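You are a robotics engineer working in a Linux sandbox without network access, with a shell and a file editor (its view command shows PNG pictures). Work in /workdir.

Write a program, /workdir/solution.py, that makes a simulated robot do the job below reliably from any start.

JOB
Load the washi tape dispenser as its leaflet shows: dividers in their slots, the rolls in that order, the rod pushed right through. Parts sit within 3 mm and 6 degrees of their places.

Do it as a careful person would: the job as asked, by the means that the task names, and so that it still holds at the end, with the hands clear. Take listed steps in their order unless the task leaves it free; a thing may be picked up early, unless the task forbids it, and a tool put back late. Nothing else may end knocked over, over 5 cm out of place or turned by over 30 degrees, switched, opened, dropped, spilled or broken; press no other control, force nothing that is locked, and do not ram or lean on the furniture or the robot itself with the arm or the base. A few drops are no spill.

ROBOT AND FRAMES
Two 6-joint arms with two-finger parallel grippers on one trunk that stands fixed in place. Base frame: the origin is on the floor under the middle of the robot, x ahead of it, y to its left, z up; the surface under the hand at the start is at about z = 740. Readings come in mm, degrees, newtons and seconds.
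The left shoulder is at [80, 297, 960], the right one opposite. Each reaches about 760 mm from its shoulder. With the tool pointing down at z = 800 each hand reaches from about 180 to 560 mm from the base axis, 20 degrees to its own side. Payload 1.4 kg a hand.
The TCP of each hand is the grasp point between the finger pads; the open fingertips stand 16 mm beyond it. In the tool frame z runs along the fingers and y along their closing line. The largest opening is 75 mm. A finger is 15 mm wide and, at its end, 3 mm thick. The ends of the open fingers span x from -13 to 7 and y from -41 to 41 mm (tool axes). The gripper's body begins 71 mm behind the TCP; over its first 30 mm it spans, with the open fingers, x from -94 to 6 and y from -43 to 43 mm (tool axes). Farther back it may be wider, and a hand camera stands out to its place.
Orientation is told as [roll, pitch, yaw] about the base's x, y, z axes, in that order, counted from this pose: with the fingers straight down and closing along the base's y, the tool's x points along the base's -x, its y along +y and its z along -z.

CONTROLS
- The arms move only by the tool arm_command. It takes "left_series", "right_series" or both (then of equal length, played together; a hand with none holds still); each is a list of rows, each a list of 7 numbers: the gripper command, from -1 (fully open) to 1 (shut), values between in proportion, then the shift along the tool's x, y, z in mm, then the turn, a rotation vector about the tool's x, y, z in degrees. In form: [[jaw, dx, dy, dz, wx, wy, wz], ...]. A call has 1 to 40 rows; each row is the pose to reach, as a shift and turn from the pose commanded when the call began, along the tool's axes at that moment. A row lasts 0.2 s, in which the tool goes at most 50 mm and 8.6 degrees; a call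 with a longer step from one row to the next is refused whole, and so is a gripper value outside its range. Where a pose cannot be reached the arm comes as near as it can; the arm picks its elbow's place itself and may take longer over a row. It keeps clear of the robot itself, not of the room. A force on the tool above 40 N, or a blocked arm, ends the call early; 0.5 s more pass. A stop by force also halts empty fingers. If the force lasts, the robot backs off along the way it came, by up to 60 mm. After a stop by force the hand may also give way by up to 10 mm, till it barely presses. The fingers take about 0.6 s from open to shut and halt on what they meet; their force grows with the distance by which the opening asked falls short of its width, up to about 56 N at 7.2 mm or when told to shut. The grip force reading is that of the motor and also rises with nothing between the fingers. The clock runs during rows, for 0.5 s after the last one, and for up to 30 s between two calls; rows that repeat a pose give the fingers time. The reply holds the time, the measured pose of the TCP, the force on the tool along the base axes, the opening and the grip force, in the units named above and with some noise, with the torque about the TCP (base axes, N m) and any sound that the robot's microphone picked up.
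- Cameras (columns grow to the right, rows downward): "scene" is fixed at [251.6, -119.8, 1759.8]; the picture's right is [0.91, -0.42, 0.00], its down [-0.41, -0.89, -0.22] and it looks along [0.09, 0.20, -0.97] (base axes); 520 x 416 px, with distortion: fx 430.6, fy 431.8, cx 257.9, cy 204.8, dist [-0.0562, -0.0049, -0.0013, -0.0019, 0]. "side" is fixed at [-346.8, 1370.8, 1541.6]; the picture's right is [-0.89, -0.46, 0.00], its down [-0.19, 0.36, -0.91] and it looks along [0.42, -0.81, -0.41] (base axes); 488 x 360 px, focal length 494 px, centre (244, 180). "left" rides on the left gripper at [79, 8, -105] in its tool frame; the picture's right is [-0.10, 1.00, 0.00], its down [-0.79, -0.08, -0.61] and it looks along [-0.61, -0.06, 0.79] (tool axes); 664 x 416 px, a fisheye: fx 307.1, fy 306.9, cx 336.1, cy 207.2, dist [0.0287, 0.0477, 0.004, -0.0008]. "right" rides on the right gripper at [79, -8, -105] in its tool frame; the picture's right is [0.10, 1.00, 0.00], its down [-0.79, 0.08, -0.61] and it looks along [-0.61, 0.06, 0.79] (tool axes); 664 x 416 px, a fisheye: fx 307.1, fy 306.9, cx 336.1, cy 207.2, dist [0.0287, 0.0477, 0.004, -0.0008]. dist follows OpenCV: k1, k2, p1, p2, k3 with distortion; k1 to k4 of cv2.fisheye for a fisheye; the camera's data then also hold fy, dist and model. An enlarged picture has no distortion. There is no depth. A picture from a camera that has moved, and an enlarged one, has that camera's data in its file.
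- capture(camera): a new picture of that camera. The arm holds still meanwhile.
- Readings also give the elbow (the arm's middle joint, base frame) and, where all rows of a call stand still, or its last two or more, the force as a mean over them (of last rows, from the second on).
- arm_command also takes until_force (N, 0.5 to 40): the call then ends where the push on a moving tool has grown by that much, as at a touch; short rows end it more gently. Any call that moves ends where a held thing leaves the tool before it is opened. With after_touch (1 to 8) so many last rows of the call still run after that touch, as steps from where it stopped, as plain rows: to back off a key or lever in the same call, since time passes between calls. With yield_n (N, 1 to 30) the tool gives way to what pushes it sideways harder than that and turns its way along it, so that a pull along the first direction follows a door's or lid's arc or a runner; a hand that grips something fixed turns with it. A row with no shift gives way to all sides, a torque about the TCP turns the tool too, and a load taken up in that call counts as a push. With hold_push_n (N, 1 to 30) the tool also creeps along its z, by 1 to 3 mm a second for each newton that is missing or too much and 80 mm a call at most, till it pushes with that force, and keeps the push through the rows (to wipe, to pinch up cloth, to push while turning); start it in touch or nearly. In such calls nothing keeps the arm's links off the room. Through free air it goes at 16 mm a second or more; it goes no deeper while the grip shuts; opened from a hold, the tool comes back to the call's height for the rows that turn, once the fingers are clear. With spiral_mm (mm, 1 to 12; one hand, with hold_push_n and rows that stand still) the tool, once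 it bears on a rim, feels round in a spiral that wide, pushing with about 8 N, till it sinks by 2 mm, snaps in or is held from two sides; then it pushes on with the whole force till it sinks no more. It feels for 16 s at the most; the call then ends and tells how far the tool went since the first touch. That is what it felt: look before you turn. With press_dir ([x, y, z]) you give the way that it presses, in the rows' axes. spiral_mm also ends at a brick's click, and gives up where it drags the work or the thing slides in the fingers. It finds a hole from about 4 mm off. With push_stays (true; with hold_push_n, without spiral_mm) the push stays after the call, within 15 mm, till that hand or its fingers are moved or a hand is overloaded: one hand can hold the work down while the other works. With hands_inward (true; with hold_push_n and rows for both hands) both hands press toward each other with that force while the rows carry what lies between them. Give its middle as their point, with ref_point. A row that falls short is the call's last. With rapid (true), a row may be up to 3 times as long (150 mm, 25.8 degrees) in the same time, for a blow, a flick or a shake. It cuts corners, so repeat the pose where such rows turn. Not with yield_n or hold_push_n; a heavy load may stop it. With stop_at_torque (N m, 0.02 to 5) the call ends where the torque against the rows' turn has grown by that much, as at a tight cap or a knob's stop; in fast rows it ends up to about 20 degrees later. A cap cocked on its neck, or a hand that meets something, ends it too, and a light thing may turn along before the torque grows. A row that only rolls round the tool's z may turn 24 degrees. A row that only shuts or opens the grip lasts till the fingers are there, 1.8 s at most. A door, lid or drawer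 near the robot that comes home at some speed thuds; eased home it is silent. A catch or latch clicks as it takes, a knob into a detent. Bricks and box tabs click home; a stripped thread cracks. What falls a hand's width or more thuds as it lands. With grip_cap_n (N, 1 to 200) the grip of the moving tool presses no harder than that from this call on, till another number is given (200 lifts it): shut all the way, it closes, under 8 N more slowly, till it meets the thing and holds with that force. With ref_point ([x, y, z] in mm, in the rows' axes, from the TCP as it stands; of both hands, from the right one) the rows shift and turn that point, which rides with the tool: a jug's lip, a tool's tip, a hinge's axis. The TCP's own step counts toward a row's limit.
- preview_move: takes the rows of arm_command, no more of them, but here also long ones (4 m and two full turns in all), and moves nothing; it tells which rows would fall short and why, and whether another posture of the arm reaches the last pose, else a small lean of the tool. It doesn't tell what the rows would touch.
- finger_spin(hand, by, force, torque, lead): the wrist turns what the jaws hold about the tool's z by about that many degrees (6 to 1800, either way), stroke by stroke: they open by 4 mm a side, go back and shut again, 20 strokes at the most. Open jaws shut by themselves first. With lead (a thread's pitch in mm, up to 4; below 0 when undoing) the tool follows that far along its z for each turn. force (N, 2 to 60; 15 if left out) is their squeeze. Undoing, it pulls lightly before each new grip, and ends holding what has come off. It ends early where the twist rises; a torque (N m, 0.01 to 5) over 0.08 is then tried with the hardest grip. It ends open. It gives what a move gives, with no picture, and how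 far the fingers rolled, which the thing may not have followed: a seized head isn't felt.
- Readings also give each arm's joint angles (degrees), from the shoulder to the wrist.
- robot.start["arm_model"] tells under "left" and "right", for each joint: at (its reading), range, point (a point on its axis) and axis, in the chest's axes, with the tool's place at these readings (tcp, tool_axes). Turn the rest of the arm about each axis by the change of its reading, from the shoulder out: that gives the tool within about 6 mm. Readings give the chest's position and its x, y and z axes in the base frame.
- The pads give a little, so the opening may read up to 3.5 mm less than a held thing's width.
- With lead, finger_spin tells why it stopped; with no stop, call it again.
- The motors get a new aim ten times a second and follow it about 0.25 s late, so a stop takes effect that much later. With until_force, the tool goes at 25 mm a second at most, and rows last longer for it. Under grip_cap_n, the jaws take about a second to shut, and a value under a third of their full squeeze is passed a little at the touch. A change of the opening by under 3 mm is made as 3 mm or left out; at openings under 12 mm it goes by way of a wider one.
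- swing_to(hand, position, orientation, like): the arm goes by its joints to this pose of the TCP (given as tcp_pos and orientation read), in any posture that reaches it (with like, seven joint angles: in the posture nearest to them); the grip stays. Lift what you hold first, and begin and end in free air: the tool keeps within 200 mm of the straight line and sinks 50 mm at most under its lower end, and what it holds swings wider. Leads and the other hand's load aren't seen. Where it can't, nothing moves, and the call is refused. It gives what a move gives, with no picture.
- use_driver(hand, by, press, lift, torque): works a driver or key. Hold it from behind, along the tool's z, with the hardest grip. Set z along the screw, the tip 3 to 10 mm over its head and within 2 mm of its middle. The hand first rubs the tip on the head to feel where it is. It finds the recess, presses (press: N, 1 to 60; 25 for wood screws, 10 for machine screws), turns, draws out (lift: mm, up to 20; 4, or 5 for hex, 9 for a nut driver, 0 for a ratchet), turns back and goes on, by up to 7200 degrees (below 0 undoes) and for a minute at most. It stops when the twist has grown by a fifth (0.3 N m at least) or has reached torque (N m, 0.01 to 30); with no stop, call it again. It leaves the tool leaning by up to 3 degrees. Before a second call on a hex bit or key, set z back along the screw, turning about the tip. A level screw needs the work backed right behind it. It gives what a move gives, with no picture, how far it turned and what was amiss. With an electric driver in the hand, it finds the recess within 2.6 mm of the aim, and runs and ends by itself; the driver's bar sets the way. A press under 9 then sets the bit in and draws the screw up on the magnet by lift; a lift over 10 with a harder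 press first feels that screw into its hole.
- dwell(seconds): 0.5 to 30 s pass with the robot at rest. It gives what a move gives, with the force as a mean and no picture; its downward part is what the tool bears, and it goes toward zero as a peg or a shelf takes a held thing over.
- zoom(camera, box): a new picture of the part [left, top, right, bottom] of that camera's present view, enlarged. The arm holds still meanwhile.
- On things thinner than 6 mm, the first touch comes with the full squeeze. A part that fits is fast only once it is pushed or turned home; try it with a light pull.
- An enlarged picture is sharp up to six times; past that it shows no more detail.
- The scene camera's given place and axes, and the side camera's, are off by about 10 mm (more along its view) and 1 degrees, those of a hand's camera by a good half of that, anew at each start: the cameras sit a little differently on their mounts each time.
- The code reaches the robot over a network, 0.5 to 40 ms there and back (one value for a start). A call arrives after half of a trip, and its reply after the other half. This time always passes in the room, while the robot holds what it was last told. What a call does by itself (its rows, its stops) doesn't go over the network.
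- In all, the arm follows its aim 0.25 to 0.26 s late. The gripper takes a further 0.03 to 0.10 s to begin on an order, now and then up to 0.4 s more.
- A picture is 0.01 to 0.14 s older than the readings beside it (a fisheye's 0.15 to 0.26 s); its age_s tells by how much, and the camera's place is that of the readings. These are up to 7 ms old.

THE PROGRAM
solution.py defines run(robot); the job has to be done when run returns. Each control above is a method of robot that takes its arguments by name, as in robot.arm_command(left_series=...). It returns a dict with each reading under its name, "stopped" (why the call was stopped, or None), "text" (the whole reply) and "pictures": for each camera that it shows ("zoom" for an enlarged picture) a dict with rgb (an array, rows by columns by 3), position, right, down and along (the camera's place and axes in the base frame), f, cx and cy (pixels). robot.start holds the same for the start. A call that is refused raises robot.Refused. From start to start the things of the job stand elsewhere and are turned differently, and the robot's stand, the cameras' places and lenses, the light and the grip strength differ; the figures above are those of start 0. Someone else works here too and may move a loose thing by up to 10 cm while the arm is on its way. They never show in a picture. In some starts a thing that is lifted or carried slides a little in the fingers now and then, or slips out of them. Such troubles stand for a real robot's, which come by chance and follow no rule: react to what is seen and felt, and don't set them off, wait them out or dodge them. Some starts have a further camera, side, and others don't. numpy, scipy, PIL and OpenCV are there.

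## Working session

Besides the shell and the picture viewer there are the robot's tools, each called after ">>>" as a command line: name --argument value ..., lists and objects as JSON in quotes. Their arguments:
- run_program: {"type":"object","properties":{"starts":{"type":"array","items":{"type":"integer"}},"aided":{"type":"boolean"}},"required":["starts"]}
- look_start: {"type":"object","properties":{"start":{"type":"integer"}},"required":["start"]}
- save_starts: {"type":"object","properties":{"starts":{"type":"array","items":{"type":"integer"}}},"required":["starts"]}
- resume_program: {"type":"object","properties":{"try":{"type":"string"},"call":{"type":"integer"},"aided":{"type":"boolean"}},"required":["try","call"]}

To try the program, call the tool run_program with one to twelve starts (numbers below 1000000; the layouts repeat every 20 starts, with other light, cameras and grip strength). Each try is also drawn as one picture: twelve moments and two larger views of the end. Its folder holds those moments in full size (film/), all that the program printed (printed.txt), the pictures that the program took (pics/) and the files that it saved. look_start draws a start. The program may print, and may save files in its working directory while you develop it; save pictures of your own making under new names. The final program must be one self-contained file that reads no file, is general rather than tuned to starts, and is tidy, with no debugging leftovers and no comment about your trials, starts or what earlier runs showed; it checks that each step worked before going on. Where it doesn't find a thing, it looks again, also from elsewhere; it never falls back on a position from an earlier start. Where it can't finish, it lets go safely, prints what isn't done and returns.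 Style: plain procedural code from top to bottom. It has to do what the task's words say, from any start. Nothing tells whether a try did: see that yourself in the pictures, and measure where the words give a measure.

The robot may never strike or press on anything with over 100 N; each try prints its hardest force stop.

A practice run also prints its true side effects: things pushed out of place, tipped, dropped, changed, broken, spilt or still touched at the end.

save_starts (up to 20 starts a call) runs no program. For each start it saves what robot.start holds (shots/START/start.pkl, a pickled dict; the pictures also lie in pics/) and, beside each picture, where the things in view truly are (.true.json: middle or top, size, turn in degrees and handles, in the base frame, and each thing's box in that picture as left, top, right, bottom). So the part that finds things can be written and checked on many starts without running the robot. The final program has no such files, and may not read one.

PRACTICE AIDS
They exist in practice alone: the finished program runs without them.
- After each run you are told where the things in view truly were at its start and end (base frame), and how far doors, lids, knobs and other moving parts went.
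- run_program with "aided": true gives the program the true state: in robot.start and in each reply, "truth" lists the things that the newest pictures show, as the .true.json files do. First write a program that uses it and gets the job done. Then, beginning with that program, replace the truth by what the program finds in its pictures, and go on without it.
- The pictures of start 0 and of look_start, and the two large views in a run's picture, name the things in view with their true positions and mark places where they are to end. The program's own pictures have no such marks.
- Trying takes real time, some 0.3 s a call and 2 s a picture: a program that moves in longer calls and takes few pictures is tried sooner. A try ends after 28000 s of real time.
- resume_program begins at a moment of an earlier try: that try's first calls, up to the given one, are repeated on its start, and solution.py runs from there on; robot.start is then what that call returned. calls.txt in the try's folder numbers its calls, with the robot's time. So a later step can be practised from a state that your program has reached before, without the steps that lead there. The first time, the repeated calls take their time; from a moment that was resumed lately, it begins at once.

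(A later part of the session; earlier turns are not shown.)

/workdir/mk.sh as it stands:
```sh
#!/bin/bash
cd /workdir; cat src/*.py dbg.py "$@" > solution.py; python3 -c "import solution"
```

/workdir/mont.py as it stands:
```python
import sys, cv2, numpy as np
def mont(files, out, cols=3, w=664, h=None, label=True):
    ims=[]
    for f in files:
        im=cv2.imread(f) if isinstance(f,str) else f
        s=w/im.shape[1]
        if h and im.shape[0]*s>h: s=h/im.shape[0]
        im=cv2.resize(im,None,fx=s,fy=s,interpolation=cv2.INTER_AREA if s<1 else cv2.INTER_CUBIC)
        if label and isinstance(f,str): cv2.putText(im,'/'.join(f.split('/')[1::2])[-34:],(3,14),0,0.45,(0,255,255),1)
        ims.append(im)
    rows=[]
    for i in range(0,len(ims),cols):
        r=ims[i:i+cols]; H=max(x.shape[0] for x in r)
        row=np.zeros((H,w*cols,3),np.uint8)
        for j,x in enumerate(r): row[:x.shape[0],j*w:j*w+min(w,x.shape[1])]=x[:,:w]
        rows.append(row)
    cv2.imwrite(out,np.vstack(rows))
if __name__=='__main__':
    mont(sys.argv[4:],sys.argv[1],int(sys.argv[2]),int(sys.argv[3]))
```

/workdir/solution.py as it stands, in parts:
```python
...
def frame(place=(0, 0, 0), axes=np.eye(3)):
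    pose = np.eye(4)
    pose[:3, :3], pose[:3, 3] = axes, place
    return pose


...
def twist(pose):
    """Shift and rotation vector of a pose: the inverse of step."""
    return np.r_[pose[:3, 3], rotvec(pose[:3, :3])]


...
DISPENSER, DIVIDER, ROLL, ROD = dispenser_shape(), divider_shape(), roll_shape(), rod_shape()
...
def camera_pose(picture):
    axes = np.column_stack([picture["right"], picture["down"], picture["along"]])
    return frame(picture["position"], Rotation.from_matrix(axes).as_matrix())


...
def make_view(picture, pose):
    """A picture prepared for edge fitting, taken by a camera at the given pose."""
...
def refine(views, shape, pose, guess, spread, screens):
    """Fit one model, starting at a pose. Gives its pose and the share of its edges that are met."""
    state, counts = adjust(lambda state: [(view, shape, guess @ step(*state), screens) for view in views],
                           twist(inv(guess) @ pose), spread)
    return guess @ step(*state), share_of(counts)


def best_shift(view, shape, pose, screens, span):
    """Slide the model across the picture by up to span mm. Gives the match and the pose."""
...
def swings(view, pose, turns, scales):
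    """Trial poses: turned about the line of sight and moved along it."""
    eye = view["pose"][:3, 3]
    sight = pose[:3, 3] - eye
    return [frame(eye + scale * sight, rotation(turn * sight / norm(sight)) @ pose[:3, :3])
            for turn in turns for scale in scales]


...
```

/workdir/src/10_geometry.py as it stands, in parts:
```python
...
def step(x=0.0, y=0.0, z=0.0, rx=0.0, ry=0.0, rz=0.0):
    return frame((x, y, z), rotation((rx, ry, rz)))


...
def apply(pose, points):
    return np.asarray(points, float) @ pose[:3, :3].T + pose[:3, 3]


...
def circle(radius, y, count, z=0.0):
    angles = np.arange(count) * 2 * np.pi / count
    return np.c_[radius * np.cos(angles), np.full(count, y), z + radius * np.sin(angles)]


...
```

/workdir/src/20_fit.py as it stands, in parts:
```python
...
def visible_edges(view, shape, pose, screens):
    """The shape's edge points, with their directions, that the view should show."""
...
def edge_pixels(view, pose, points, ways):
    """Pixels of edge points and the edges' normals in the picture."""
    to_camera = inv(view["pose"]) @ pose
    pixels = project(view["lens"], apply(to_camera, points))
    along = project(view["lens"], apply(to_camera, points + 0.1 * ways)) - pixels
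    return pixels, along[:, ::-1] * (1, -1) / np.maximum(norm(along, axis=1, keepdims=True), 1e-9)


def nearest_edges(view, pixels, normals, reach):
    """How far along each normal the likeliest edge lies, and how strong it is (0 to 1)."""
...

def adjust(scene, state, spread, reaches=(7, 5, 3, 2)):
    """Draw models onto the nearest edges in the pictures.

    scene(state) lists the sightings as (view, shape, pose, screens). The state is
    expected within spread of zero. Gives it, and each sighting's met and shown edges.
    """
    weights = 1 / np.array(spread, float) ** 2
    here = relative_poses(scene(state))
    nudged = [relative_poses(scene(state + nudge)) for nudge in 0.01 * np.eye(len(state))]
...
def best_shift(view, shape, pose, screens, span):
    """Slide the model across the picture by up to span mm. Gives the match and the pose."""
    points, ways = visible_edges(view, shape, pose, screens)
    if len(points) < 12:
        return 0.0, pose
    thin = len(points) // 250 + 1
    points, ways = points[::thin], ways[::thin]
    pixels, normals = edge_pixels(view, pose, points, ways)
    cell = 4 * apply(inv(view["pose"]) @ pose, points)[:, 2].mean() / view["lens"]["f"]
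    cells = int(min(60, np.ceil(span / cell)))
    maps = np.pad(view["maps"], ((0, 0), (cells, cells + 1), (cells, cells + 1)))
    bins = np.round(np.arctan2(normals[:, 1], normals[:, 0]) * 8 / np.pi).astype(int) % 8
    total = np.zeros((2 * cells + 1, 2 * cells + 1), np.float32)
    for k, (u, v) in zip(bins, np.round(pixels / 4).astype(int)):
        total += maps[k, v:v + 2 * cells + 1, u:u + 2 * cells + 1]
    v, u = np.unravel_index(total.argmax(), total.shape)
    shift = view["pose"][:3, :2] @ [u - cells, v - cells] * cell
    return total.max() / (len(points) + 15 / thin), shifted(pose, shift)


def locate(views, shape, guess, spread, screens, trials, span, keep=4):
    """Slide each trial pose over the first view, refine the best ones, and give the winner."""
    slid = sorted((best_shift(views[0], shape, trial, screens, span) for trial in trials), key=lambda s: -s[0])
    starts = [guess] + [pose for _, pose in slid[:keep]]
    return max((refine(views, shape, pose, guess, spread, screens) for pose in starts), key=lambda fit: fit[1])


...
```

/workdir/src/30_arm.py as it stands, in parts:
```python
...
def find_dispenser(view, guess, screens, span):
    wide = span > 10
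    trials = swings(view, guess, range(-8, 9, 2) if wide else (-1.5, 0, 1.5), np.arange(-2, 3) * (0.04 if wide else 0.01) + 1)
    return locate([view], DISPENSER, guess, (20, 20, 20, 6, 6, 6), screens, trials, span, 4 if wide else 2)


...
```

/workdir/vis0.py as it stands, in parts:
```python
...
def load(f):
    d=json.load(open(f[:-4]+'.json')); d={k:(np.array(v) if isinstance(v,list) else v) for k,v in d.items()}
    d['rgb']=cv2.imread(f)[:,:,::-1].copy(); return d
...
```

>>> run_program --starts '[3,13]' --aided true

```text
start 3: the program ran to its end; ended at 423 s after 437 calls; force stops 1, the hardest at 42 N; side effects: none; picture: runs/014_start3/film.png
truly, at the start (base frame, mm): wooden divider middle [384.0, -304.0, 772.0], turned -90.0 degrees; wooden divider middle [384.0, -344.0, 772.0], turned -90.0 degrees; wooden divider middle [384.0, -384.0, 772.0], turned -90.0 degrees; pink washi roll middle [354.0, 92.0, 771.0], turned 0.0 degrees; yellow washi roll middle [354.0, 196.0, 771.0], turned 0.0 degrees; green washi roll middle [354.0, 40.0, 771.0], turned 0.0 degrees; blue washi roll middle [354.0, 144.0, 771.0], turned 0.0 degrees; knobbed rod middle [249.0, -341.0, 766.0], turned 1.0 degrees; tape dispenser middle [350.0, -84.0, 776.0], turned -90.0 degrees; tape project board middle [334.0, -104.0, 753.0], turned -90.0 degrees; dispenser leaflet middle [662.0, -58.0, 873.0], turned -99.0 degrees
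truly, at the end (base frame, mm): wooden divider middle [369.0, -61.0, 781.0], turned -90.0 degrees; wooden divider middle [369.0, -89.0, 780.0], turned -90.0 degrees; wooden divider middle [369.0, -118.0, 780.0], turned -90.0 degrees; pink washi roll middle [367.0, -46.0, 785.0], turned 1.0 degrees; yellow washi roll middle [368.0, -76.0, 785.0], turned -180.0 degrees; green washi roll middle [368.0, -101.0, 785.0], turned 0.0 degrees; blue washi roll middle [368.0, -133.0, 785.0], turned -180.0 degrees; knobbed rod middle [369.0, -108.0, 786.0], turned 2.0 degrees; tape dispenser middle [354.0, -89.0, 776.0], turned -90.0 degrees; tape project board middle [335.0, -105.0, 753.0], turned -90.0 degrees; dispenser leaflet middle [662.0, -58.0, 873.0], turned -99.0 degrees

start 13: the program crashed; ended at 14 s after 13 calls; force stops 0; side effects: none; picture: runs/014_start13/film.png
truly, at the start (base frame, mm): wooden divider middle [534.0, -204.0, 772.0], turned -90.0 degrees; wooden divider middle [534.0, -244.0, 772.0], turned -90.0 degrees; wooden divider middle [534.0, -284.0, 772.0], turned -90.0 degrees; pink washi roll middle [504.0, 192.0, 771.0], turned 0.0 degrees; yellow washi roll middle [504.0, 296.0, 771.0], turned 0.0 degrees; green washi roll middle [504.0, 140.0, 771.0], turned 0.0 degrees; blue washi roll middle [504.0, 244.0, 771.0], turned 0.0 degrees; knobbed rod middle [399.0, -241.0, 766.0], turned 1.0 degrees
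truly, at the end (base frame, mm): wooden divider middle [534.0, -204.0, 772.0], turned -90.0 degrees; wooden divider middle [534.0, -244.0, 772.0], turned -90.0 degrees; wooden divider middle [534.0, -284.0, 772.0], turned -90.0 degrees; pink washi roll middle [504.0, 192.0, 771.0], turned 0.0 degrees; yellow washi roll middle [504.0, 296.0, 771.0], turned 0.0 degrees; green washi roll middle [504.0, 140.0, 771.0], turned 0.0 degrees; blue washi roll middle [504.0, 244.0, 771.0], turned 0.0 degrees; knobbed rod middle [399.0, -241.0, 766.0], turned 1.0 degrees; tape project board middle [484.0, -4.0, 753.0], turned -90.0 degrees; tape dispenser middle [500.0, 16.0, 776.0], turned -90.0 degrees; dispenser leaflet middle [769.0, 38.0, 873.0], turned -95.0 degrees; painting cloth middle [711.0, 507.0, 760.0], its own corners [[693.0, 504.0, 741.0], [652.0, 426.0, 747.0], [756.0, 477.0, 741.0], [805.0, 613.0, 758.0]], 29% lying open
Traceback (most recent call last):
  File "solution.py", line 930, in run
    take_post(rig,'right')
    ~~~~~~~~~^^^^^^^^^^^^^
  File "solution.py", line 655, in take_post
    watch(rig, hand, 40)
    ~~~~~^^^^^^^^^^^^^^^
  File "solution.py", line 546, in watch
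    raise Trouble("the dispenser is not to be seen")
<run_path>.Trouble: the dispenser is not to be seen
```

```bash
cd /workdir; ./sm 3 13
```

```text
== /workdir/runs/014_start3
RESULT [0.06 -0.25 -0.33 0.02 -0.02 -0.18]
RESULT [0.19 -0.12 -0.09 0.69 0.05 0.1]
RESULT [0.14 -0.22 -0.22 -0.23 0.04 -0.14]
RESULT [-0.37 -0.98 0.04 0.08 0. 0.05]
RESULT [-0.15 -1.94 0.46 0.5 -0. -0.13]
RESULT [0.15 1.35 -0.04 0.04 -0. -0.07]
RESULT [-0.22 -2.08 0.43 -0.23 -0. -0.52]
braced [-0.2 -2.24 -0.69 0.87 1.27 -0.71] [-2.2 13. 23.1] 7.1
slack [-4.97 -16.5 5.44 -5.46 0.88 -0.36]
slack [-21.9 -52.4 27.29 -14.68 4.18 -0.68]
slack [-7.05 -79.62 -9.33 -24.68 1.31 -5.74]
RESULT None
0:2 1:5 1:6 0:1 1:3 2:6 3:5 5:8 7:9 11:8 19:11 33:11 39:16 38:21 40:18 65:13 67:18 69:19 79:13 79:5 79:7 79:7 81:9 84:9 87:9 94:10 103:12 111:14 121:16 121:20 121:25 121:27 122:30 121:2 
== /workdir/runs/014_start13
```

```bash
cd /workdir; ./lg 3 | sed -n '/checkpoint rolls/,$p' | cut -c1-170 | sed 's/dT \[[^]]*\]//; s/held rod//' | grep -v "push"; ./lg 13; f=$(ls runs/014_start3/o*.jpg | tail -4); python3 mont.py v/a.png 3 600 $f runs/014_start13/o*nodisp.jpg
```

```text
checkpoint rolls 253
 moved left [10. 10.7 -11. 1.3 -1.6 -0.1]
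rooms [-13.49 -24.21 -4.75 -9.23 -18.66 -1.42 -4.98 -13.18 1.89 -0.63 -7.63 5.22 3.69 -2.11 8.55 8.01 3.48 11.89]
loose rod 0.78 [-4.3 2.01 -1.17 0.62 0. -0.28]
loose rod 0.78 [0.66 -2.15 1.69 -0.4 -0. -0.04]
loose rod 0.69 [0.94 1.12 -0.07 -0.54 0. 0.53]
 miss [-1.81 -1.21 -0.17] [0.76 0.08 -0.45]
loose rod 0.70 [0.08 -0.15 0.28 -0.41 -0. 0.12]
 miss [0.59 0.76 -0.33] [0.58 -0.01 0.02]
closed 22.8 41.2 267.50
spin [np.float64(-15.000000000000002), np.float64(-30.0), np.float64(-45.0)] -15.00
 0.72 [0.23 0.67 0.69] [1.46 -213.21 84.98 0.64 -14.91 -0.07]  dG [0.1 -0. -0.2 0.7 0. 0.3] F [-3.2 -0.5 -0.6] 272.40
 0.71 [0.25 0.63 0.77] [-0.34 -201.06 38.11 1.45 -14.92 0.49]  dG [-0.1 0.3 -0.7 0.7 0. -0.2] F [-0.3 0.2 0.4] 275.50
 0.70 [0.28 0.67 0.75] [-0.13 -202.13 37.05 0.85 -15.13 -0.1]  dG [-0.3 0.5 -0.8 0.8 -0. -0.3] F [-1.2 0.3 0.2] 277.10
 moved left [-5. -6.6 0.5 -1. 0.2 -0.6]
brace [1.21 0.56 -6.58 0.31 0.1 0.05]
 moved left [-1.4 -0.8 -3.5 0.4 0.1 -0.1]
braced [-0.2 -2.24 -0.69 0.87 1.27 -0.71] [-2.2 13. 23.1] 7.1
 0.66 [0.23 0.67 0.7] [0.85 -192.62 37.34 -0.12 -15.07 0.58]  dG [-0.1 0.2 -0.5 -0.1 -0. -0.1] F [-1.4 -1.8 1.] 290.60
 0.66 [0.27 0.68 0.69] [0.81 -192.2 37.44 0.21 -15.15 0.82]  dG [-0.2 0.3 -0.4 0.5 -0. -0.2] F [-1.4 -1.8 1.] 290.60
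 0.65 [0.27 0.68 0.69] [-0.69 -189.21 39.18 0.39 -14.75 0.63]  dG [0.1 -0.1 0.4 1.8 -0. -0.4] F [-1.3 -2.7 2.2] 293.90
 0.66 [0.31 0.68 0.7] [-2.54 -188.78 39.08 0.47 -14.72 -0.17]  dG [0. -0. 0.1 0.6 0. -0.2] F [-2.2 -5.3 0.2] 296.50
 0.65 [0.26 0.67 0.69] [-2.76 -188.55 39.36 0.44 -14.49 -0.28]  dG [-0. 0. -0.1 -0. 0. -0.] F [-0.1 -6.2 2.2] 299.10
slack [-4.97 -16.5 5.44 -5.46 0.88 -0.36]
 0.65 [0. 0.68 0.67] [-2.88 -189.99 39.47 -0.06 -14.31 -0.52]  dG [-0. 0.1 0. 0.7 0. -0.2] F [0.7 -2.3 1.1] 302.70
 0.65 [0. 0.69 0.68] [-0.81 -191.29 37.46 0.64 -14.6 0.1]  dG [0. 0. 0.1 0.5 0. -0.1] F [0.4 -0.2 0.7] 304.30
 0.66 [0. 0.7 0.68] [-0.75 -191.37 36.05 1.22 -14.79 0.06]  dG [-0. 0. 0. 0.5 0. -0.1] F [0.1 0.4 1.] 305.90
 0.66 [0. 0.7 0.68] [-0.94 -190.77 36.75 1.04 -14.98 0.11]  dG [0. -0.1 0.1 0.2 0. -0.] F [-4.8 -1.4 1.5] 307.50
 0.66 [0. 0.69 0.67] [-0.25 -191.29 37.41 0.59 -14.59 0.28]  dG [-0. 0. -0. -0. -0. 0.1] F [-2.6 -0.9 1.3] 309.10
 0.66 [0. 0.67 0.67] [-0.68 -191.04 36.39 1.08 -15.09 0.11]  dG [-0. 0. 0. 0.6 0. -0.1] F [1.2 1.3 -0.3] 310.60
 0.65 [0. 0.68 0.68] [-0.81 -190.58 36.55 1.18 -15.09 0.19]  dG [0. -0. 0. 0.1 0. -0.] F [1.2 1.3 -0.3] 310.60
 0.65 [0. 0.66 0.67] [-1.86 -189.19 39.47 0.16 -14.79 0.09]  dG [0.1 -0.1 0.3 0.7 -0. -0.1] F [-3.8 -1.7 2.] 313.90
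 0.66 [0. 0.66 0.66] [-2.19 -188.57 40.07 -0.12 -14.59 -0.02]  dG [0.1 -0.1 0.5 1.4 0. -0.3] F [-2.9 -3.5 1.1] 316.50
 0.66 [0. 0.66 0.65] [-2.23 -187.57 40.45 -0.04 -14.38 0.12]  dG [0.1 -0.1 0.2 0.1 0. -0.] F [-2.4 -6. 0.9] 319.10
 0.66 [0. 0.67 0.66] [-2.22 -186.48 40.13 0.13 -14.18 0.06]  dG [-0. 0. -0. 0.2 0. -0.1] F [-1.5 -5.7 0.] 321.70
 0.65 [0. 0.66 0.66] [-2.93 -184.63 40.08 0.48 -14.27 -0.09]  dG [-0. -0. -0. -0.3 0. 0.] F [0.6 -8.3 -1.6] 324.30
 0.66 [0. 0.67 0.66] [-3.28 -182.14 40.04 0.51 -14.36 -0.21]  dG [0. 0. 0. -0.1 0. 0.] F [0.7 -9.4 -0.5] 326.90
 0.66 [0.17 0.67 0.65] [-2.88 -178.15 39.94 0.67 -14.02 0.]  dG [0. -0. 0. -0.2 -0. 0.] F [1.4 -8.7 -0.7] 329.40
 0.66 [0.12 0.67 0.67] [-2.81 -170.26 38.21 1.52 -14.52 -0.16]  dG [-0. -0. -0. -0. 0. 0.] F [-3.8 -11.7 -0.4] 332.00
 0.67 [0.2 0.74 0.66] [-2.1 -156.31 39.93 0.55 -14.34 0.08]  dG [-0. -0.1 0. -0.6 -0. 0.2] F [-7.1 -11.9 -0.8] 334.60
 0.67 [0.14 0.76 0.6] [-2.4 -150.62 41.66 -0.6 -14.18 0.27]  dG [-0.1 0.2 -0.3 0.6 0. -0.] F [-4.5 -16.8 -2.9] 337.20
 0.67 [0.17 0.74 0.57] [-2.5 -151.66 41.32 -0.7 -14.61 0.16]  dG [0.3 -0.5 0.8 0.9 -0. -0.2] F [-4.4 -21. -1.6] 339.80
 0.66 [0.24 0.75 0.59] [-2.72 -149.4 40.42 -0.21 -14.57 -0.25]  dG [-0.1 -0.1 -0.2 -0.8 -0. 0.3] F [0.1 -18.6 -3.4] 342.40
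 0.66 [0.54 0.59 0.47] [-1.13 -123.95 35.79 1.44 -14.4 -0.87]  dG [-0.9 0.6 -2.4 -5.1 0. 1.1] F [-5.4 -13.2 -2.] 345.10
 0.64 [0.5 0.55 0.59] [-0.98 -122.69 38.85 -1.24 -14.88 -0.07]  dG [0.1 -0.2 0.4 2.3 -0. -0.4] F [-5.3 -18.2 -3.1] 348.10
 0.65 [0.46 0.55 0.55] [-0.99 -120.41 39.18 -1.62 -14.68 -0.06]  dG [0.1 -0.2 0.3 0.8 -0. -0.2] F [-4.3 -19.6 -2.8] 350.60
 0.65 [0.47 0.53 0.47] [-0.61 -110.56 38.43 -0.07 -15.16 -0.47]  dG [0.1 -0.2 0.1 -0.3 -0. -0.1] F [-0.9 -13.9 -4.2] 353.30
slack [-21.9 -52.4 27.29 -14.68 4.18 -0.68]
 moved left [0.3 -0.3 1.8 -1.4 -0. 0.1]
 0.64 [0.38 0.58 0.35] [-0.77 -111.34 38.81 -5.88 -15.02 0.32]  dG [-1.3 1.4 -3.4 -5.2 -0. 1.8] F [1.6 0.3 -7.3] 356.80
loose rod 0.45 [1.49 -2.1 -0.99 1.7 -0. -0.37]
loose rod 0.46 [0.33 0.12 0.48 1.56 -0. -0.88]
loose rod 0.46 [0.04 -1.02 0.52 0.64 0. -0.02]
closed 22.4 40.8 366.50
 moved left [0.1 -1.2 -2.3 1.9 -0. -0.2]
 0.65 [0.44 0.45 0.57] [-0.94 -110.3 38.2 -0.04 -14.69 -1.23]  dG [-0.1 1.3 -0.3 1.3 0. -1.] F [1.7 0.3 0.] 366.50
 0.65 [0.46 0.47 0.57] [-1.02 -110.42 37.13 0.26 -13.86 -0.93]  dG [0.4 -2.2 1.1 0.5 0. 0.2] F [-1.3 -5.5 3.7] 369.50
 0.65 [0.44 0.53 0.55] [-0.99 -110.53 35.88 1.14 -14.17 -0.97]  dG [0.2 -0.4 0.5 1.5 0. -0.1] F [2.1 -7.8 1.7] 372.10
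 0.65 [0.45 0.48 0.58] [-0.97 -110.06 35.2 1.63 -14.61 -1.05]  dG [-0. 0.1 0.2 0.9 -0. -0.3] F [-1.4 -7.8 1.5] 374.70
 0.65 [0.38 0.47 0.57] [-1.07 -108.31 35.43 1.54 -14.72 -1.49]  dG [-0. -0.2 0.1 -0.1 -0. -0.] F [-3.1 -9.4 0.4] 377.30
 0.65 [0.4 0.45 0.49] [-0.49 -105.76 35.28 2.09 -14.53 -0.91]  dG [0. 0.1 -0.2 -0.3 0. 0.2] F [0.8 -9.9 -1.7] 379.90
 0.65 [0.44 0.46 0.49] [-0.12 -102.13 36.16 1.23 -14.56 -0.42]  dG [-0.1 0.2 -0.3 -1.1 0. 0.3] F [0.9 -9.6 -3.5] 382.50
 0.66 [0.44 0.46 0.5] [0.08 -95.56 36.99 -1.37 -14.45 -0.84]  dG [-0.2 0.3 -0.9 -2.8 -0. -0.1] F [2.1 -10. -5.5] 385.10
 0.66 [0.47 0.52 0.4] [-0.53 -86.41 37.93 -2.17 -14.87 -1.09]  dG [0. -0.9 -0. -0.9 0. 0.7] F [1.8 -12.4 -7.1] 387.70
 0.66 [0.57 0.51 0.17] [0.05 -78.89 38.29 -2.35 -15.31 -0.21]  dG [-0.1 0.2 0. 0.4 -0. 0.3] F [-1.4 -14.7 -6.2] 390.80
 0.66 [0.58 0.53 0.] [0.09 -68.21 38.25 -1.59 -15.4 0.87]  dG [-0. -0.7 0.3 0.4 -0. 0.9] F [-0.8 -16.2 -5.5] 393.70
 0.65 [0.58 0.5 0.] [0.13 -67.92 38.25 -1.76 -15.69 0.44]  dG [0. 0.1 0.1 1. 0. -0.2] F [0.6 -20.9 -2.7] 396.70
 0.66 [0.59 0.5 0.] [0.1 -67.94 38.15 -1.72 -15.14 0.41]  dG [0. -0.1 0.1 0.3 0. 0.1] F [0.9 -25.2 6.9] 399.70
 0.64 [0.58 0.5 0.] [0.04 -67.95 37.74 -1.41 -14.72 0.12]  dG [-0. -0. 0.1 0.3 0. -0.] F [0.3 -27.1 12.8] 402.70
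 0.65 [0.58 0.51 0.] [0.12 -67.87 37.16 -1.21 -14.62 0.26]  dG [0. -0.2 0.1 0. 0. 0.1] F [-2.7 -30.7 14.3] 405.70
 moved left [0.7 -0. 3.1 -0.3 -0.1 0.1]
 0.65 [0.58 0.51 0.] [-0.06 -68.23 37.37 -1.59 -15.09 0.39]  dG [0.2 -0.9 0.6 0.5 0. -0.4] F [0.2 -2.4 4.2] 408.40
slack [-7.05 -79.62 -9.33 -24.68 1.31 -5.74]
 0.65 [0.28 0.45 0.24] [-1.93 -85.63 37.61 -5.99 -14.47 -0.33]  dG [0.5 -1.6 1.3 2. 0. -0.] F [-2.6 14.8 15.2] 412.40
 moved right [5.9 -4. 2.8 -0.7 -1.6 -0.1]
 moved left [1.9 2.6 -0.1 -0.1 0. 0.1]
seated rod 0.18 [0.04 -65.89 37.39 0.07 -0. -0.65]
RESULT None
/workdir/runs/014_start13
mount left 0.76 [-5.93 -5.75 4. 0.47 0.22 0.58]
mount right 0.75 [-3.07 0.98 -4.75 0.38 0.37 0.52]
 moved left [10.6 -4.3 10.4 -1.3 -3. 0.]
```

View /workdir/v/a.png

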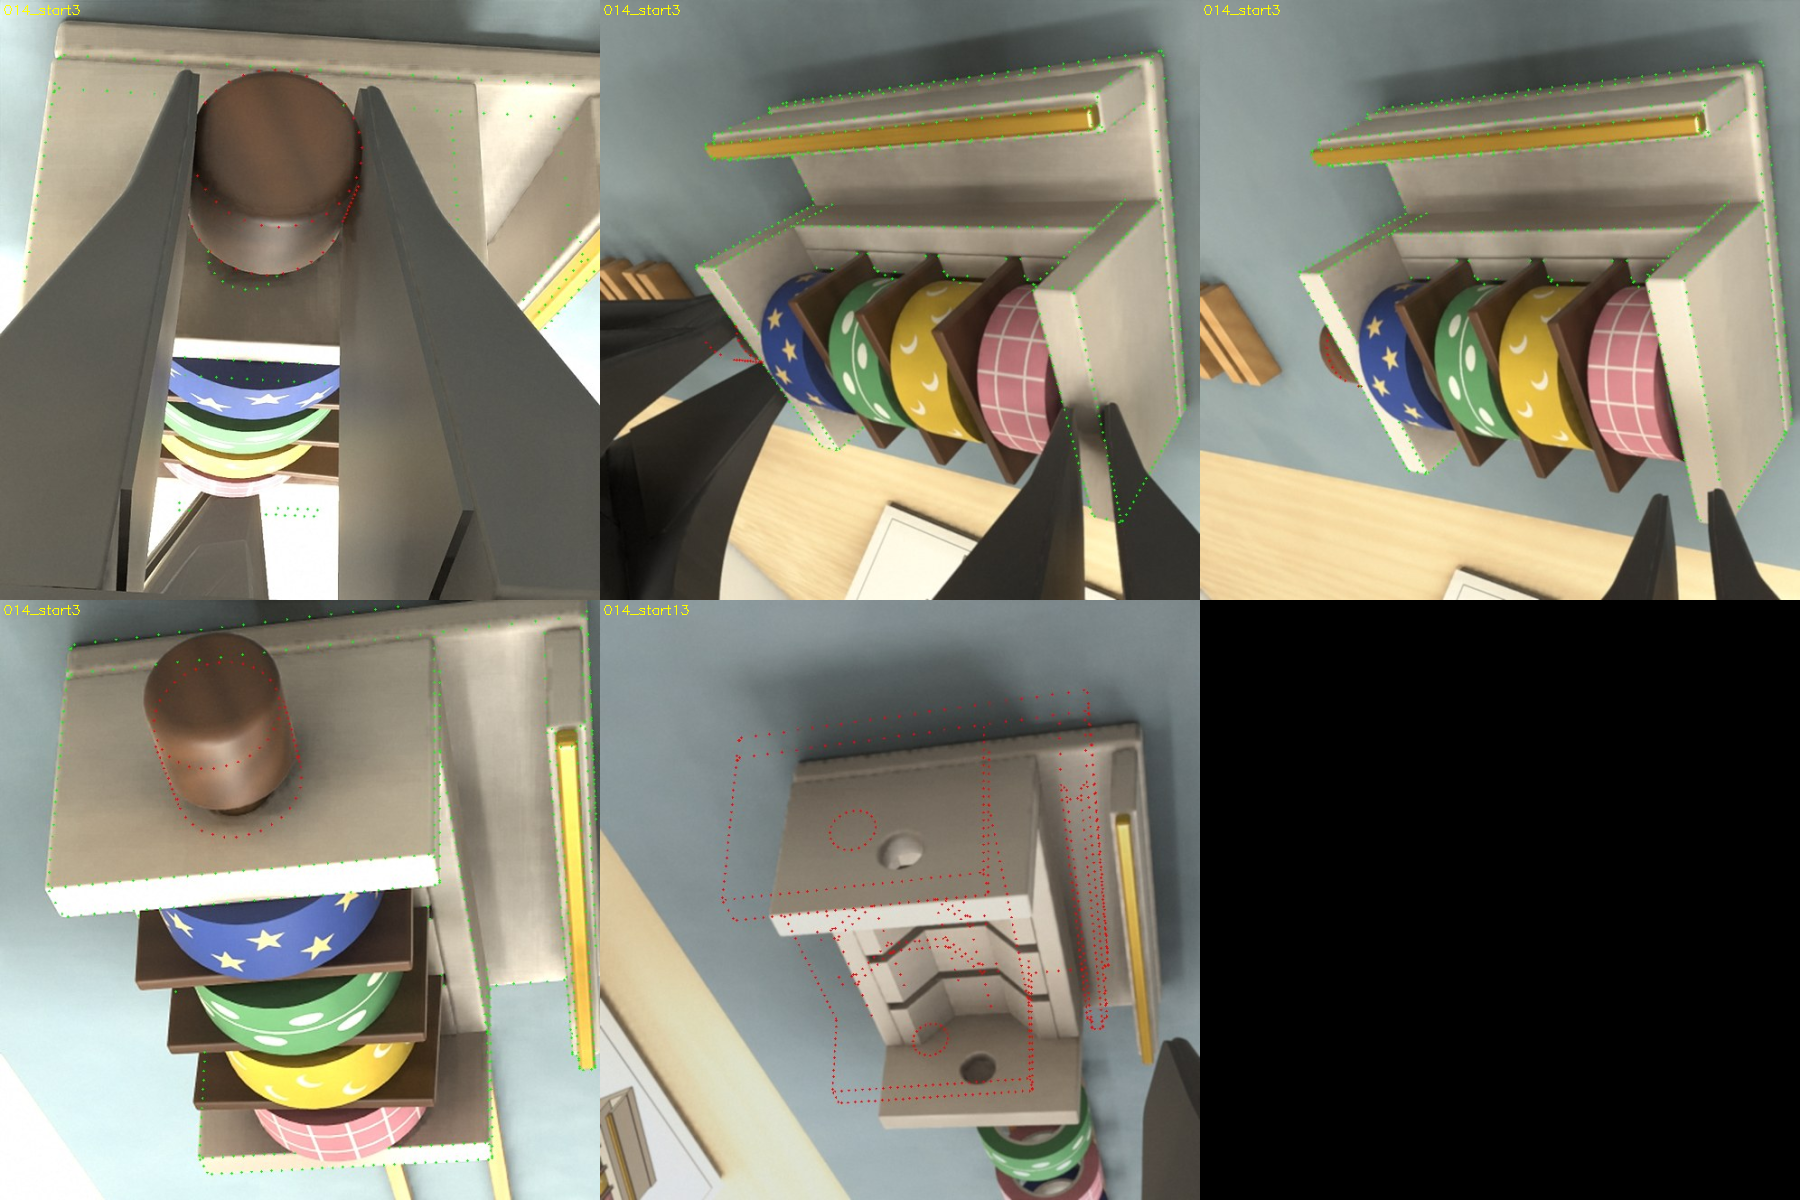

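```bash
cd /workdir; f=$(ls runs/014_start3/o*held.jpg | tail -8 | head -2); python3 - <<'E'
import pickle,cv2,numpy as np
d=pickle.load(open('/workdir/runs/014_start3/survey.pkl','rb')); e=pickle.load(open('/workdir/runs/014_start13/survey.pkl','rb'))
ims=[x[k][0]['rgb'][:,:,::-1] for x in (d,e) for k in ('left','right','leaf')]
cv2.imwrite('/workdir/v/b.png',np.vstack([np.hstack(ims[:3]),np.hstack(ims[3:])]))
E
python3 mont.py v/a.png 2 664 $f
```

```text
(no output)
```

View /workdir/v/a.png

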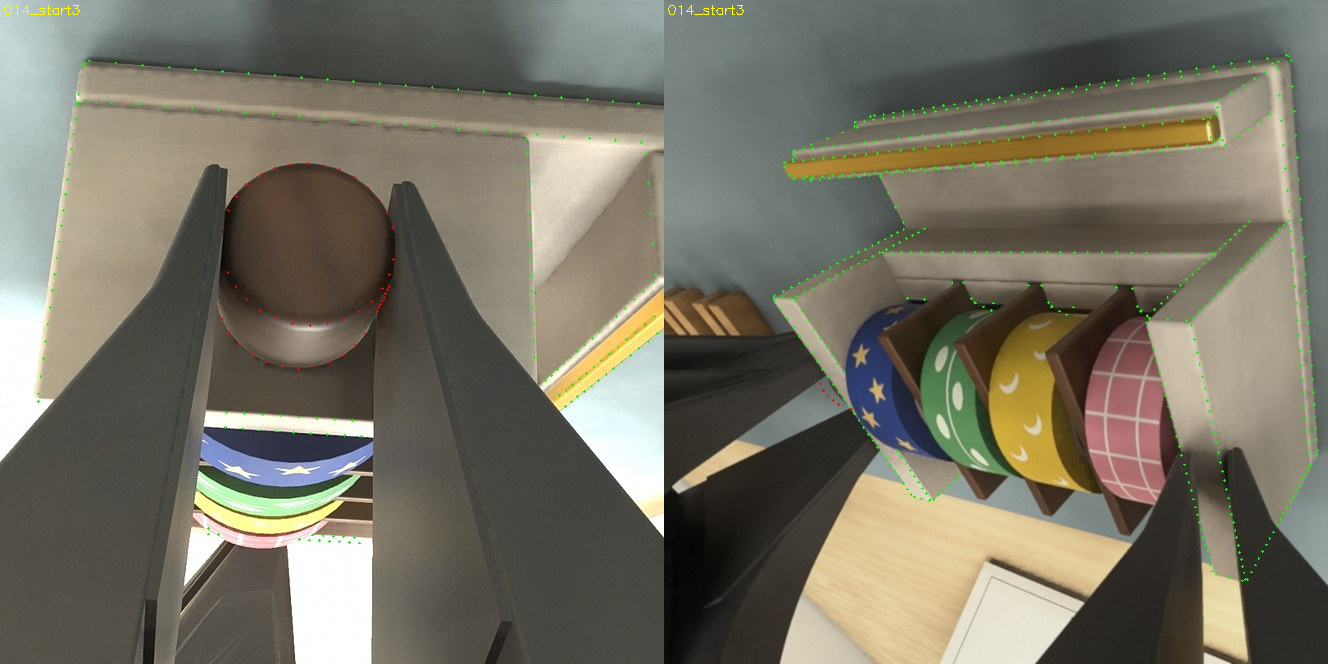

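View /workdir/v/b.png

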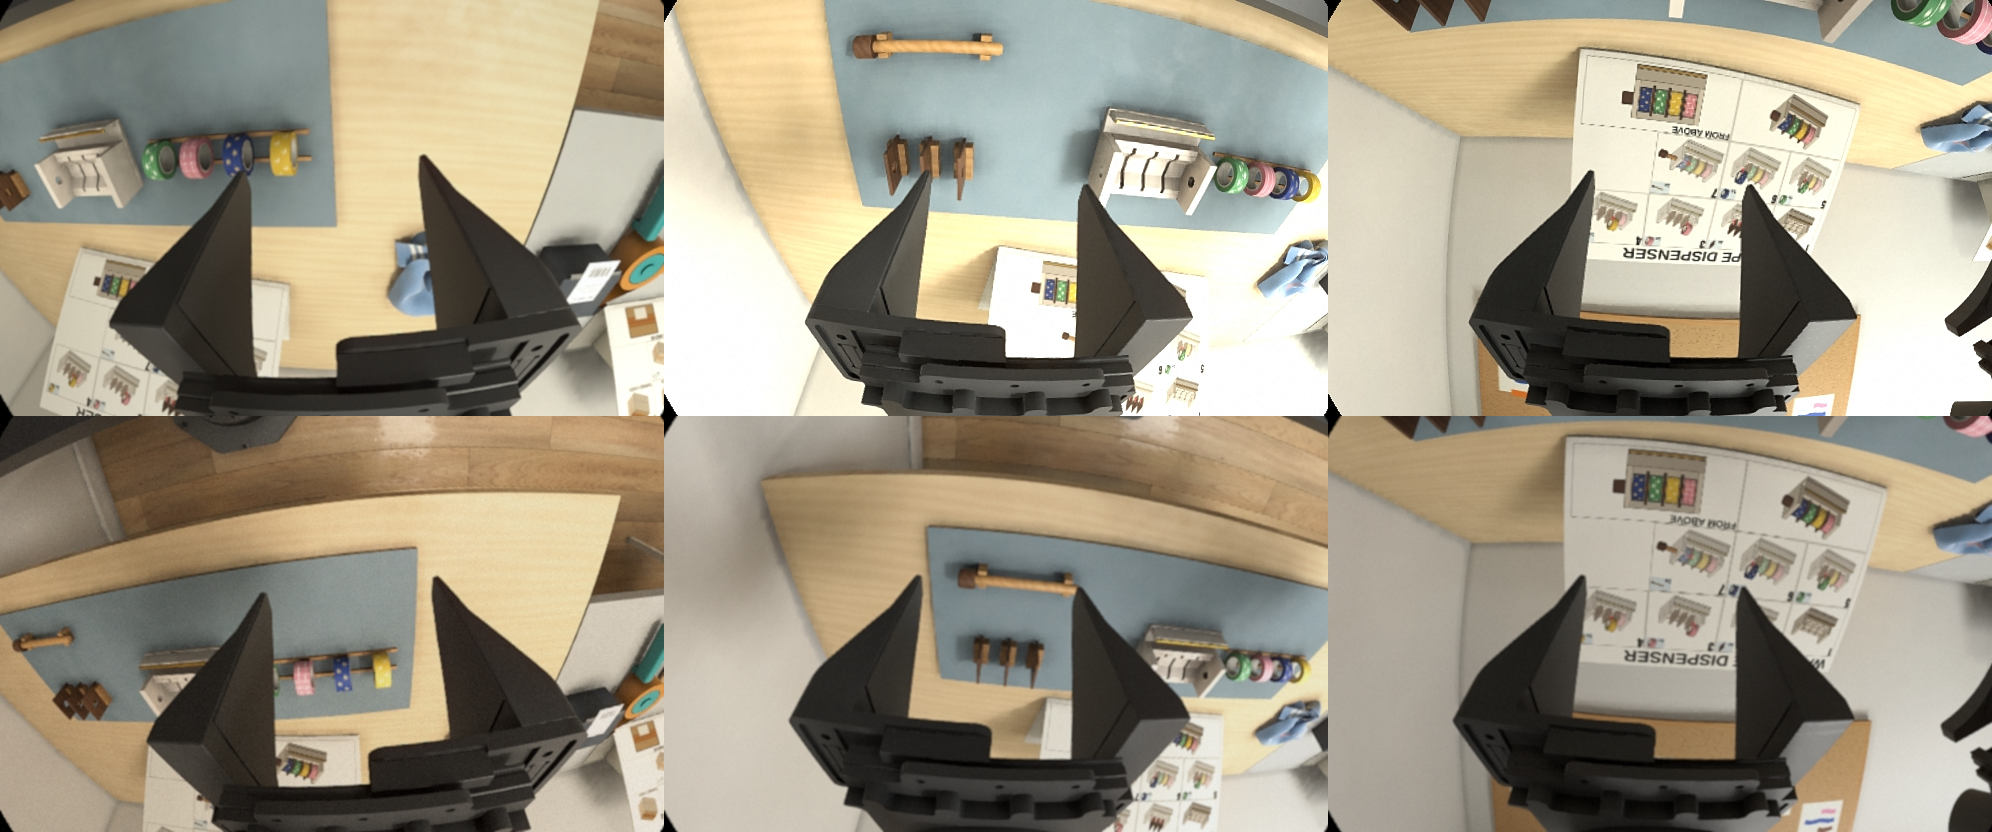

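```bash
cd /workdir; cat > off.py <<'E'
import json,glob,pickle,time
from solution import *
from PIL import Image
def load(p):
    j=json.load(open(p[:-4]+'.json')); j['rgb']=np.array(Image.open(p).convert('RGB')); return j
LAY={}
for ss,D in (((0,5,11,15),(350,66)),((1,6,17),(400,16)),((2,9,14,18),(450,66)),((3,),(350,-84)),((4,7,10),(350,-34)),((8,),(400,-84)),((12,19),(450,-34)),((13,),(500,16)),((16,),(350,116))):
    for s in ss: LAY[s]=frame((D[0]+14,D[1],748))
E
cat > t3.py <<'E'
from off import *
import solution as S
p=sorted(glob.glob('runs/014_start13/pics/*zoom.png'))[-1]; pic=load(p); print(p,{k:v for k,v in pic.items() if k!='rgb'})
v=make_view(pic,camera_pose(pic)); W=LAY[13]
tr=swings(v,W,range(-8,9,2),np.arange(-2,3)*.04+1)
sl=sorted([(best_shift(v,DISPENSER,t,[],40),i) for i,t in enumerate(tr)],key=lambda s:-s[0][0])
for (sc,pose),i in sl[:12]:
    q,s=refine([v],DISPENSER,pose,W,(20,20,20,6,6,6),[]); print(i,round(sc,3),twist(inv(W)@pose).round(1),round(s,2),twist(inv(W)@q).round(1))
print(v['least'])
cv2.imwrite('v/a.png',cv2.resize((v['maps'].max(0)*255).astype(np.uint8),None,fx=4,fy=4))
E
python3 t3.py
```

```text
runs/014_start13/pics/015_zoom.png {'position': [443.8, -303.2, 986.9], 'right': [-0.9732, 0.2249, -0.0474], 'down': [0.0378, 0.3598, 0.9323], 'along': [0.2267, 0.9055, -0.3587], 'f': 1312.9, 'cx': 287.0, 'cy': 642.8, 'age_s': 0.195}
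22 0.628 [-15.2   6.9   7.7   0.    0.    0. ] 0.29 [-15.6   8.4   7.4   0.4   0.4   0.9]
27 0.573 [-16.3   6.7   6.6   0.3   1.6  -1.2] 0.28 [-16.1  10.6   5.2   2.6   0.7  -0.6]
23 0.571 [-14.   21.    0.7   0.    0.    0. ] 0.28 [-14.2  17.7   2.2  -0.4  -0.1   0.8]
17 0.558 [-14.1   6.2   6.7  -0.3  -1.6   1.2] 0.26 [-14.3   4.7   8.1  -0.2  -0.8   1.4]
28 0.549 [-15.2  21.3   0.6   0.3   1.6  -1.2] 0.24 [-15.3  20.3   1.8   0.6   1.2  -0.3]
21 0.535 [-15.3  -7.9  14.    0.    0.    0. ] 0.21 [-15.8  -7.1  14.2   1.    0.8   0.5]
16 0.533 [-14.2  -7.7  15.1  -0.3  -1.6   1.2] 0.25 [-14.9  -8.7  15.9  -0.9  -0.6   1.7]
18 0.519 [-12.9  20.8   0.7  -0.3  -1.6   1.2] 0.3 [-13.2  19.6   1.3  -0.3  -1.3   1.7]
26 0.502 [-16.4  -7.6  14.    0.3   1.6  -1.2] 0.24 [-16.2  -4.1  12.3   1.9   0.9  -0.7]
29 0.496 [-15.5  35.4  -7.5   0.3   1.6  -1.2] 0.21 [-15.   38.8 -11.    0.3   0.8  -1.2]
32 0.493 [-16.3   6.7   6.6   0.7   3.2  -2.4] 0.24 [-15.7  11.1   4.8   2.9   1.4  -1.9]
24 0.487 [-14.3  35.1  -7.5   0.    0.    0. ] 0.22 [-14.   29.8  -5.5  -0.1  -0.5   0.6]
1.6
```

```bash
cd /workdir; cat > t3.py <<'E'
from off import *
import os
p=sorted(glob.glob('runs/014_start13/pics/*zoom.png'))[-1]; pic=load(p)
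v=make_view(pic,camera_pose(pic)); W=LAY[13]
q,s=refine([v],DISPENSER,W@step(-15.2,6.9,7.7),W,(20,20,20,6,6,6),[])
pts,w=visible_edges(v,DISPENSER,q,[]); px,n=edge_pixels(v,q,pts,w); off,st=nearest_edges(v,px,n,3)
print(len(pts),(st>0).mean(),np.percentile(st[st>0]**2*14,[10,30,50,70,90]),np.percentile(np.abs(off[st>0]),[30,50,70,90]))
im=cv2.resize(pic['rgb'][:,:,::-1],None,fx=2,fy=2,interpolation=cv2.INTER_CUBIC)
for (u,vv),o,k in zip(px,off,st): cv2.circle(im,(int(2*u+.5),int(2*vv+.5)),2,(0,0,255) if k==0 else (0,255,0) if abs(o)<1.5 else (255,0,0),-1)
cv2.imwrite('v/a.png',im[200:1250,300:1328])
for r in ('014_start13','014_start3','010_start1'):
    for p in sorted(glob.glob(f'runs/{r}/pics/*zoom.png'))[:7]:
        pic=load(p); v=make_view(pic,camera_pose(pic)); g=np.hypot(norm(cv2.Sobel(v['image'],-1,1,0),axis=2),norm(cv2.Sobel(v['image'],-1,0,1),axis=2))/8
        print(r,os.path.basename(p),pic['f'],round(v['least'],2),np.percentile(g,[50,90,97,99,99.8]).round(1))
E
python3 t3.py
```

```text
700 0.7342857142857143 [ 3.87270792  8.61435623 14.         14.         14.        ] [0.64113474 1.38456687 2.22116788 3.28837311]
014_start13 003_zoom.png 552.5 1.88 [ 1.2  8.  21.2 37.  62. ]
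014_start13 004_zoom.png 558.7 1.6 [ 0.9  7.3 17.7 30.7 51.3]
014_start13 009_zoom.png 1308.3 1.73 [ 1.   5.8 16.  25.5 33.5]
014_start13 014_zoom.png 1312.9 1.6 [ 0.7  6.1 17.1 26.6 37.6]
014_start13 015_zoom.png 1312.9 1.6 [ 0.7  6.1 17.  26.5 37.7]
014_start3 003_zoom.png 553.3 1.6 [ 0.7  5.1 16.3 33.5 59.9]
014_start3 004_zoom.png 560.4 1.6 [ 0.8  7.9 25.4 48.7 75.5]
014_start3 009_zoom.png 1269.2 1.6 [ 0.6  5.4 15.8 25.3 32.4]
014_start3 014_zoom.png 1347.4 1.6 [ 0.7  4.8 17.8 31.6 50.7]
014_start3 017_zoom.png 788.8 1.6 [ 0.6  3.4 15.5 28.8 60.4]
014_start3 020_zoom.png 1006.2 1.6 [ 0.6  3.6 14.9 31.9 62. ]
014_start3 022_zoom.png 992.8 1.6 [ 0.8  4.  18.1 41.5 71.4]
010_start1 003_zoom.png 555.4 1.6 [ 0.9  7.6 19.9 34.  52.4]
010_start1 004_zoom.png 557.1 1.6 [ 0.7  5.5 15.6 33.7 56.2]
010_start1 007_zoom.png 1328.1 1.6 [ 0.7  7.1 19.8 31.5 44.8]
010_start1 009_zoom.png 1319.9 1.6 [ 0.8  6.  15.2 24.4 33. ]
010_start1 013_zoom.png 758.7 1.6 [ 0.6  3.4 14.5 26.3 48.2]
010_start1 015_zoom.png 939.4 1.6 [ 0.6  3.6 15.  28.7 51.5]
010_start1 017_zoom.png 937.1 1.6 [ 0.7  4.6 18.7 37.3 56.5]
```

View /workdir/v/a.png

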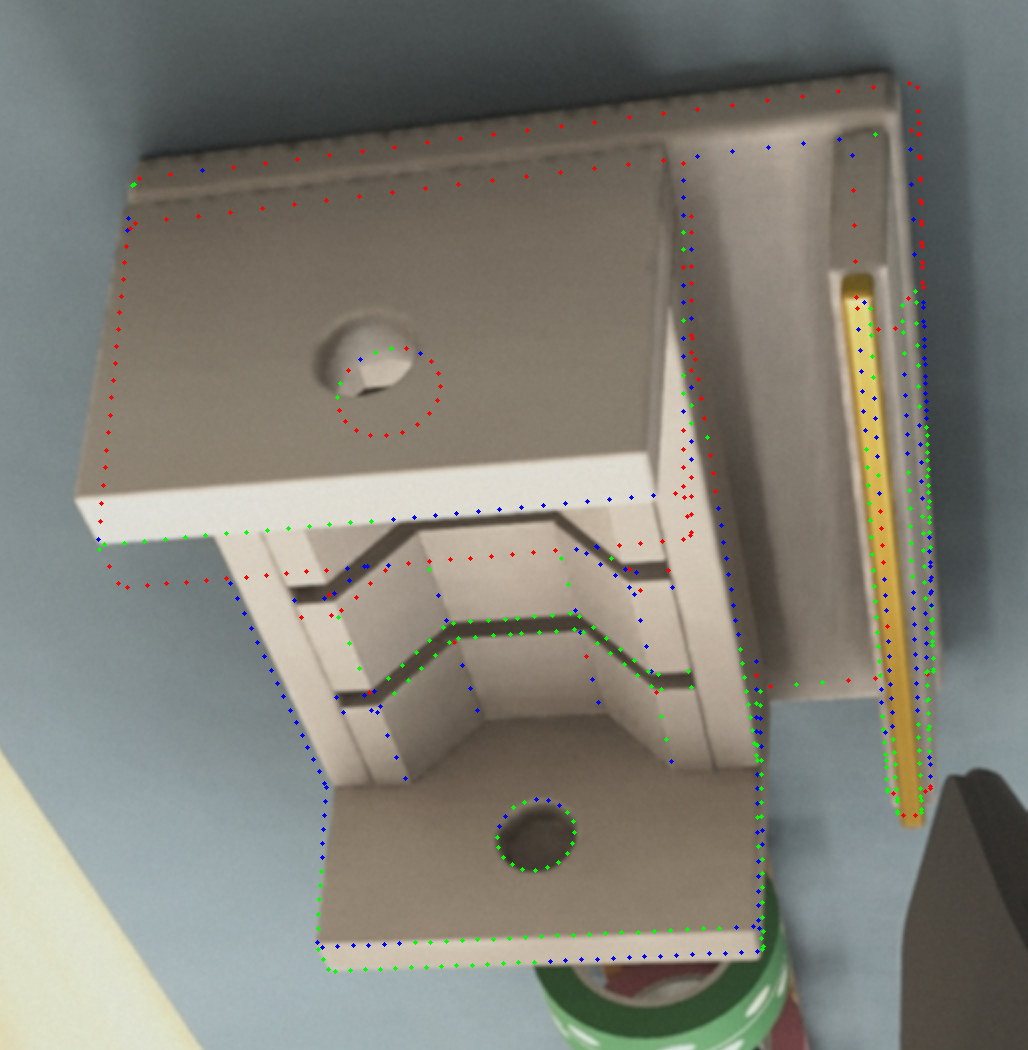

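```bash
cd /workdir; python3 - <<'E'
s=open('src/20_fit.py').read()
old=s[s.index("    cell = 4 * apply(inv(view"):s.index("def locate(")]
new='''    sight = apply(inv(view["pose"]) @ pose, points).mean(0)
    cell = 4 * sight[2] / view["lens"]["f"]
    cells = int(min(60, np.ceil(span / cell)))
    maps = np.pad(view["maps"], ((0, 0), (cells, cells + 1), (cells, cells + 1)))
    bins = np.round(np.arctan2(normals[:, 1], normals[:, 0]) * 8 / np.pi).astype(int) % 8
    total = np.zeros((2 * cells + 1, 2 * cells + 1), np.float32)
    for k, (u, v) in zip(bins, np.round(pixels / 4).astype(int)):
        total += maps[k, v:v + 2 * cells + 1, u:u + 2 * cells + 1]
    v, u = np.unravel_index(total.argmax(), total.shape)
    aim = sight + cell * np.array([u - cells, v - cells, 0])
    swing = step(0, 0, 0, *np.degrees(np.cross(sight, aim) / norm(sight) / norm(aim)))
    return total.max() / (len(points) + 15 / thin), view["pose"] @ swing @ inv(view["pose"]) @ pose


'''
s=s.replace(old,new)
s=s.replace("def adjust(scene, state, spread, reaches=(7, 5, 3, 2)):","def adjust(scene, state, spread, reaches=(10, 7, 5, 3, 2)):")
open('src/20_fit.py','w').write(s)
E
./mk.sh exp.py
cat > t3.py <<'E'
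from off import *
rng=np.random.default_rng(0)
cases=[('014_start13','015'),('014_start13','009'),('014_start3','009'),('014_start3','014'),('010_start1','007'),('010_start1','009'),('007_start1','035'),('007_start1','009')]
for r,n in cases:
    pic=load(f'runs/{r}/pics/{n}_zoom.png'); v=make_view(pic,camera_pose(pic)); W=LAY[int(r.split('start')[1])]
    ref,s0=find_dispenser(v,W,[],40); ok=0; t=time.time(); bad=[]
    for i in range(12):
        E=v['pose']@step(*rng.normal(0,7,3),*rng.normal(0,2,3))@inv(v['pose'])
        q,s=find_dispenser(v,E@ref,[],40); d=twist(inv(ref)@q)
        if norm(d[:3])<2: ok+=1
        else: bad.append(round(s,2))
    print(r,n,round(s0,2),twist(inv(W)@ref).round(1),ok,bad,round((time.time()-t)/12,2))
E
python3 t3.py
```

```text
014_start13 015 0.7 [-15.7  11.    4.7   3.5   2.7   2.6] 12 [] 0.24
014_start13 009 0.7 [16.   1.8 13.2 -1.8 -2.7  0.4] 12 [] 0.25
014_start3 009 0.72 [ 5.   7.9  1.5  1.3 -4.6 -2.1] 12 [] 0.24
014_start3 014 0.75 [-4.9 13.8  4.2  1.4  0.2  1.2] 10 [np.float64(0.39), np.float64(0.25)] 0.24
010_start1 007 0.72 [ -5.1 -10.4  -3.8  -1.2   3.   -0.8] 11 [np.float64(0.33)] 0.24
010_start1 009 0.69 [-5.9 -5.7 -4.3 -0.8  0.7  0.3] 12 [] 0.23
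007_start1 035 0.67 [  2.5 -11.7   8.6  -2.6   0.6  -1.2] 12 [] 0.24
007_start1 009 0.74 [  1.  -13.4   4.6  -2.2   0.8  -1.3] 12 [] 0.22
```

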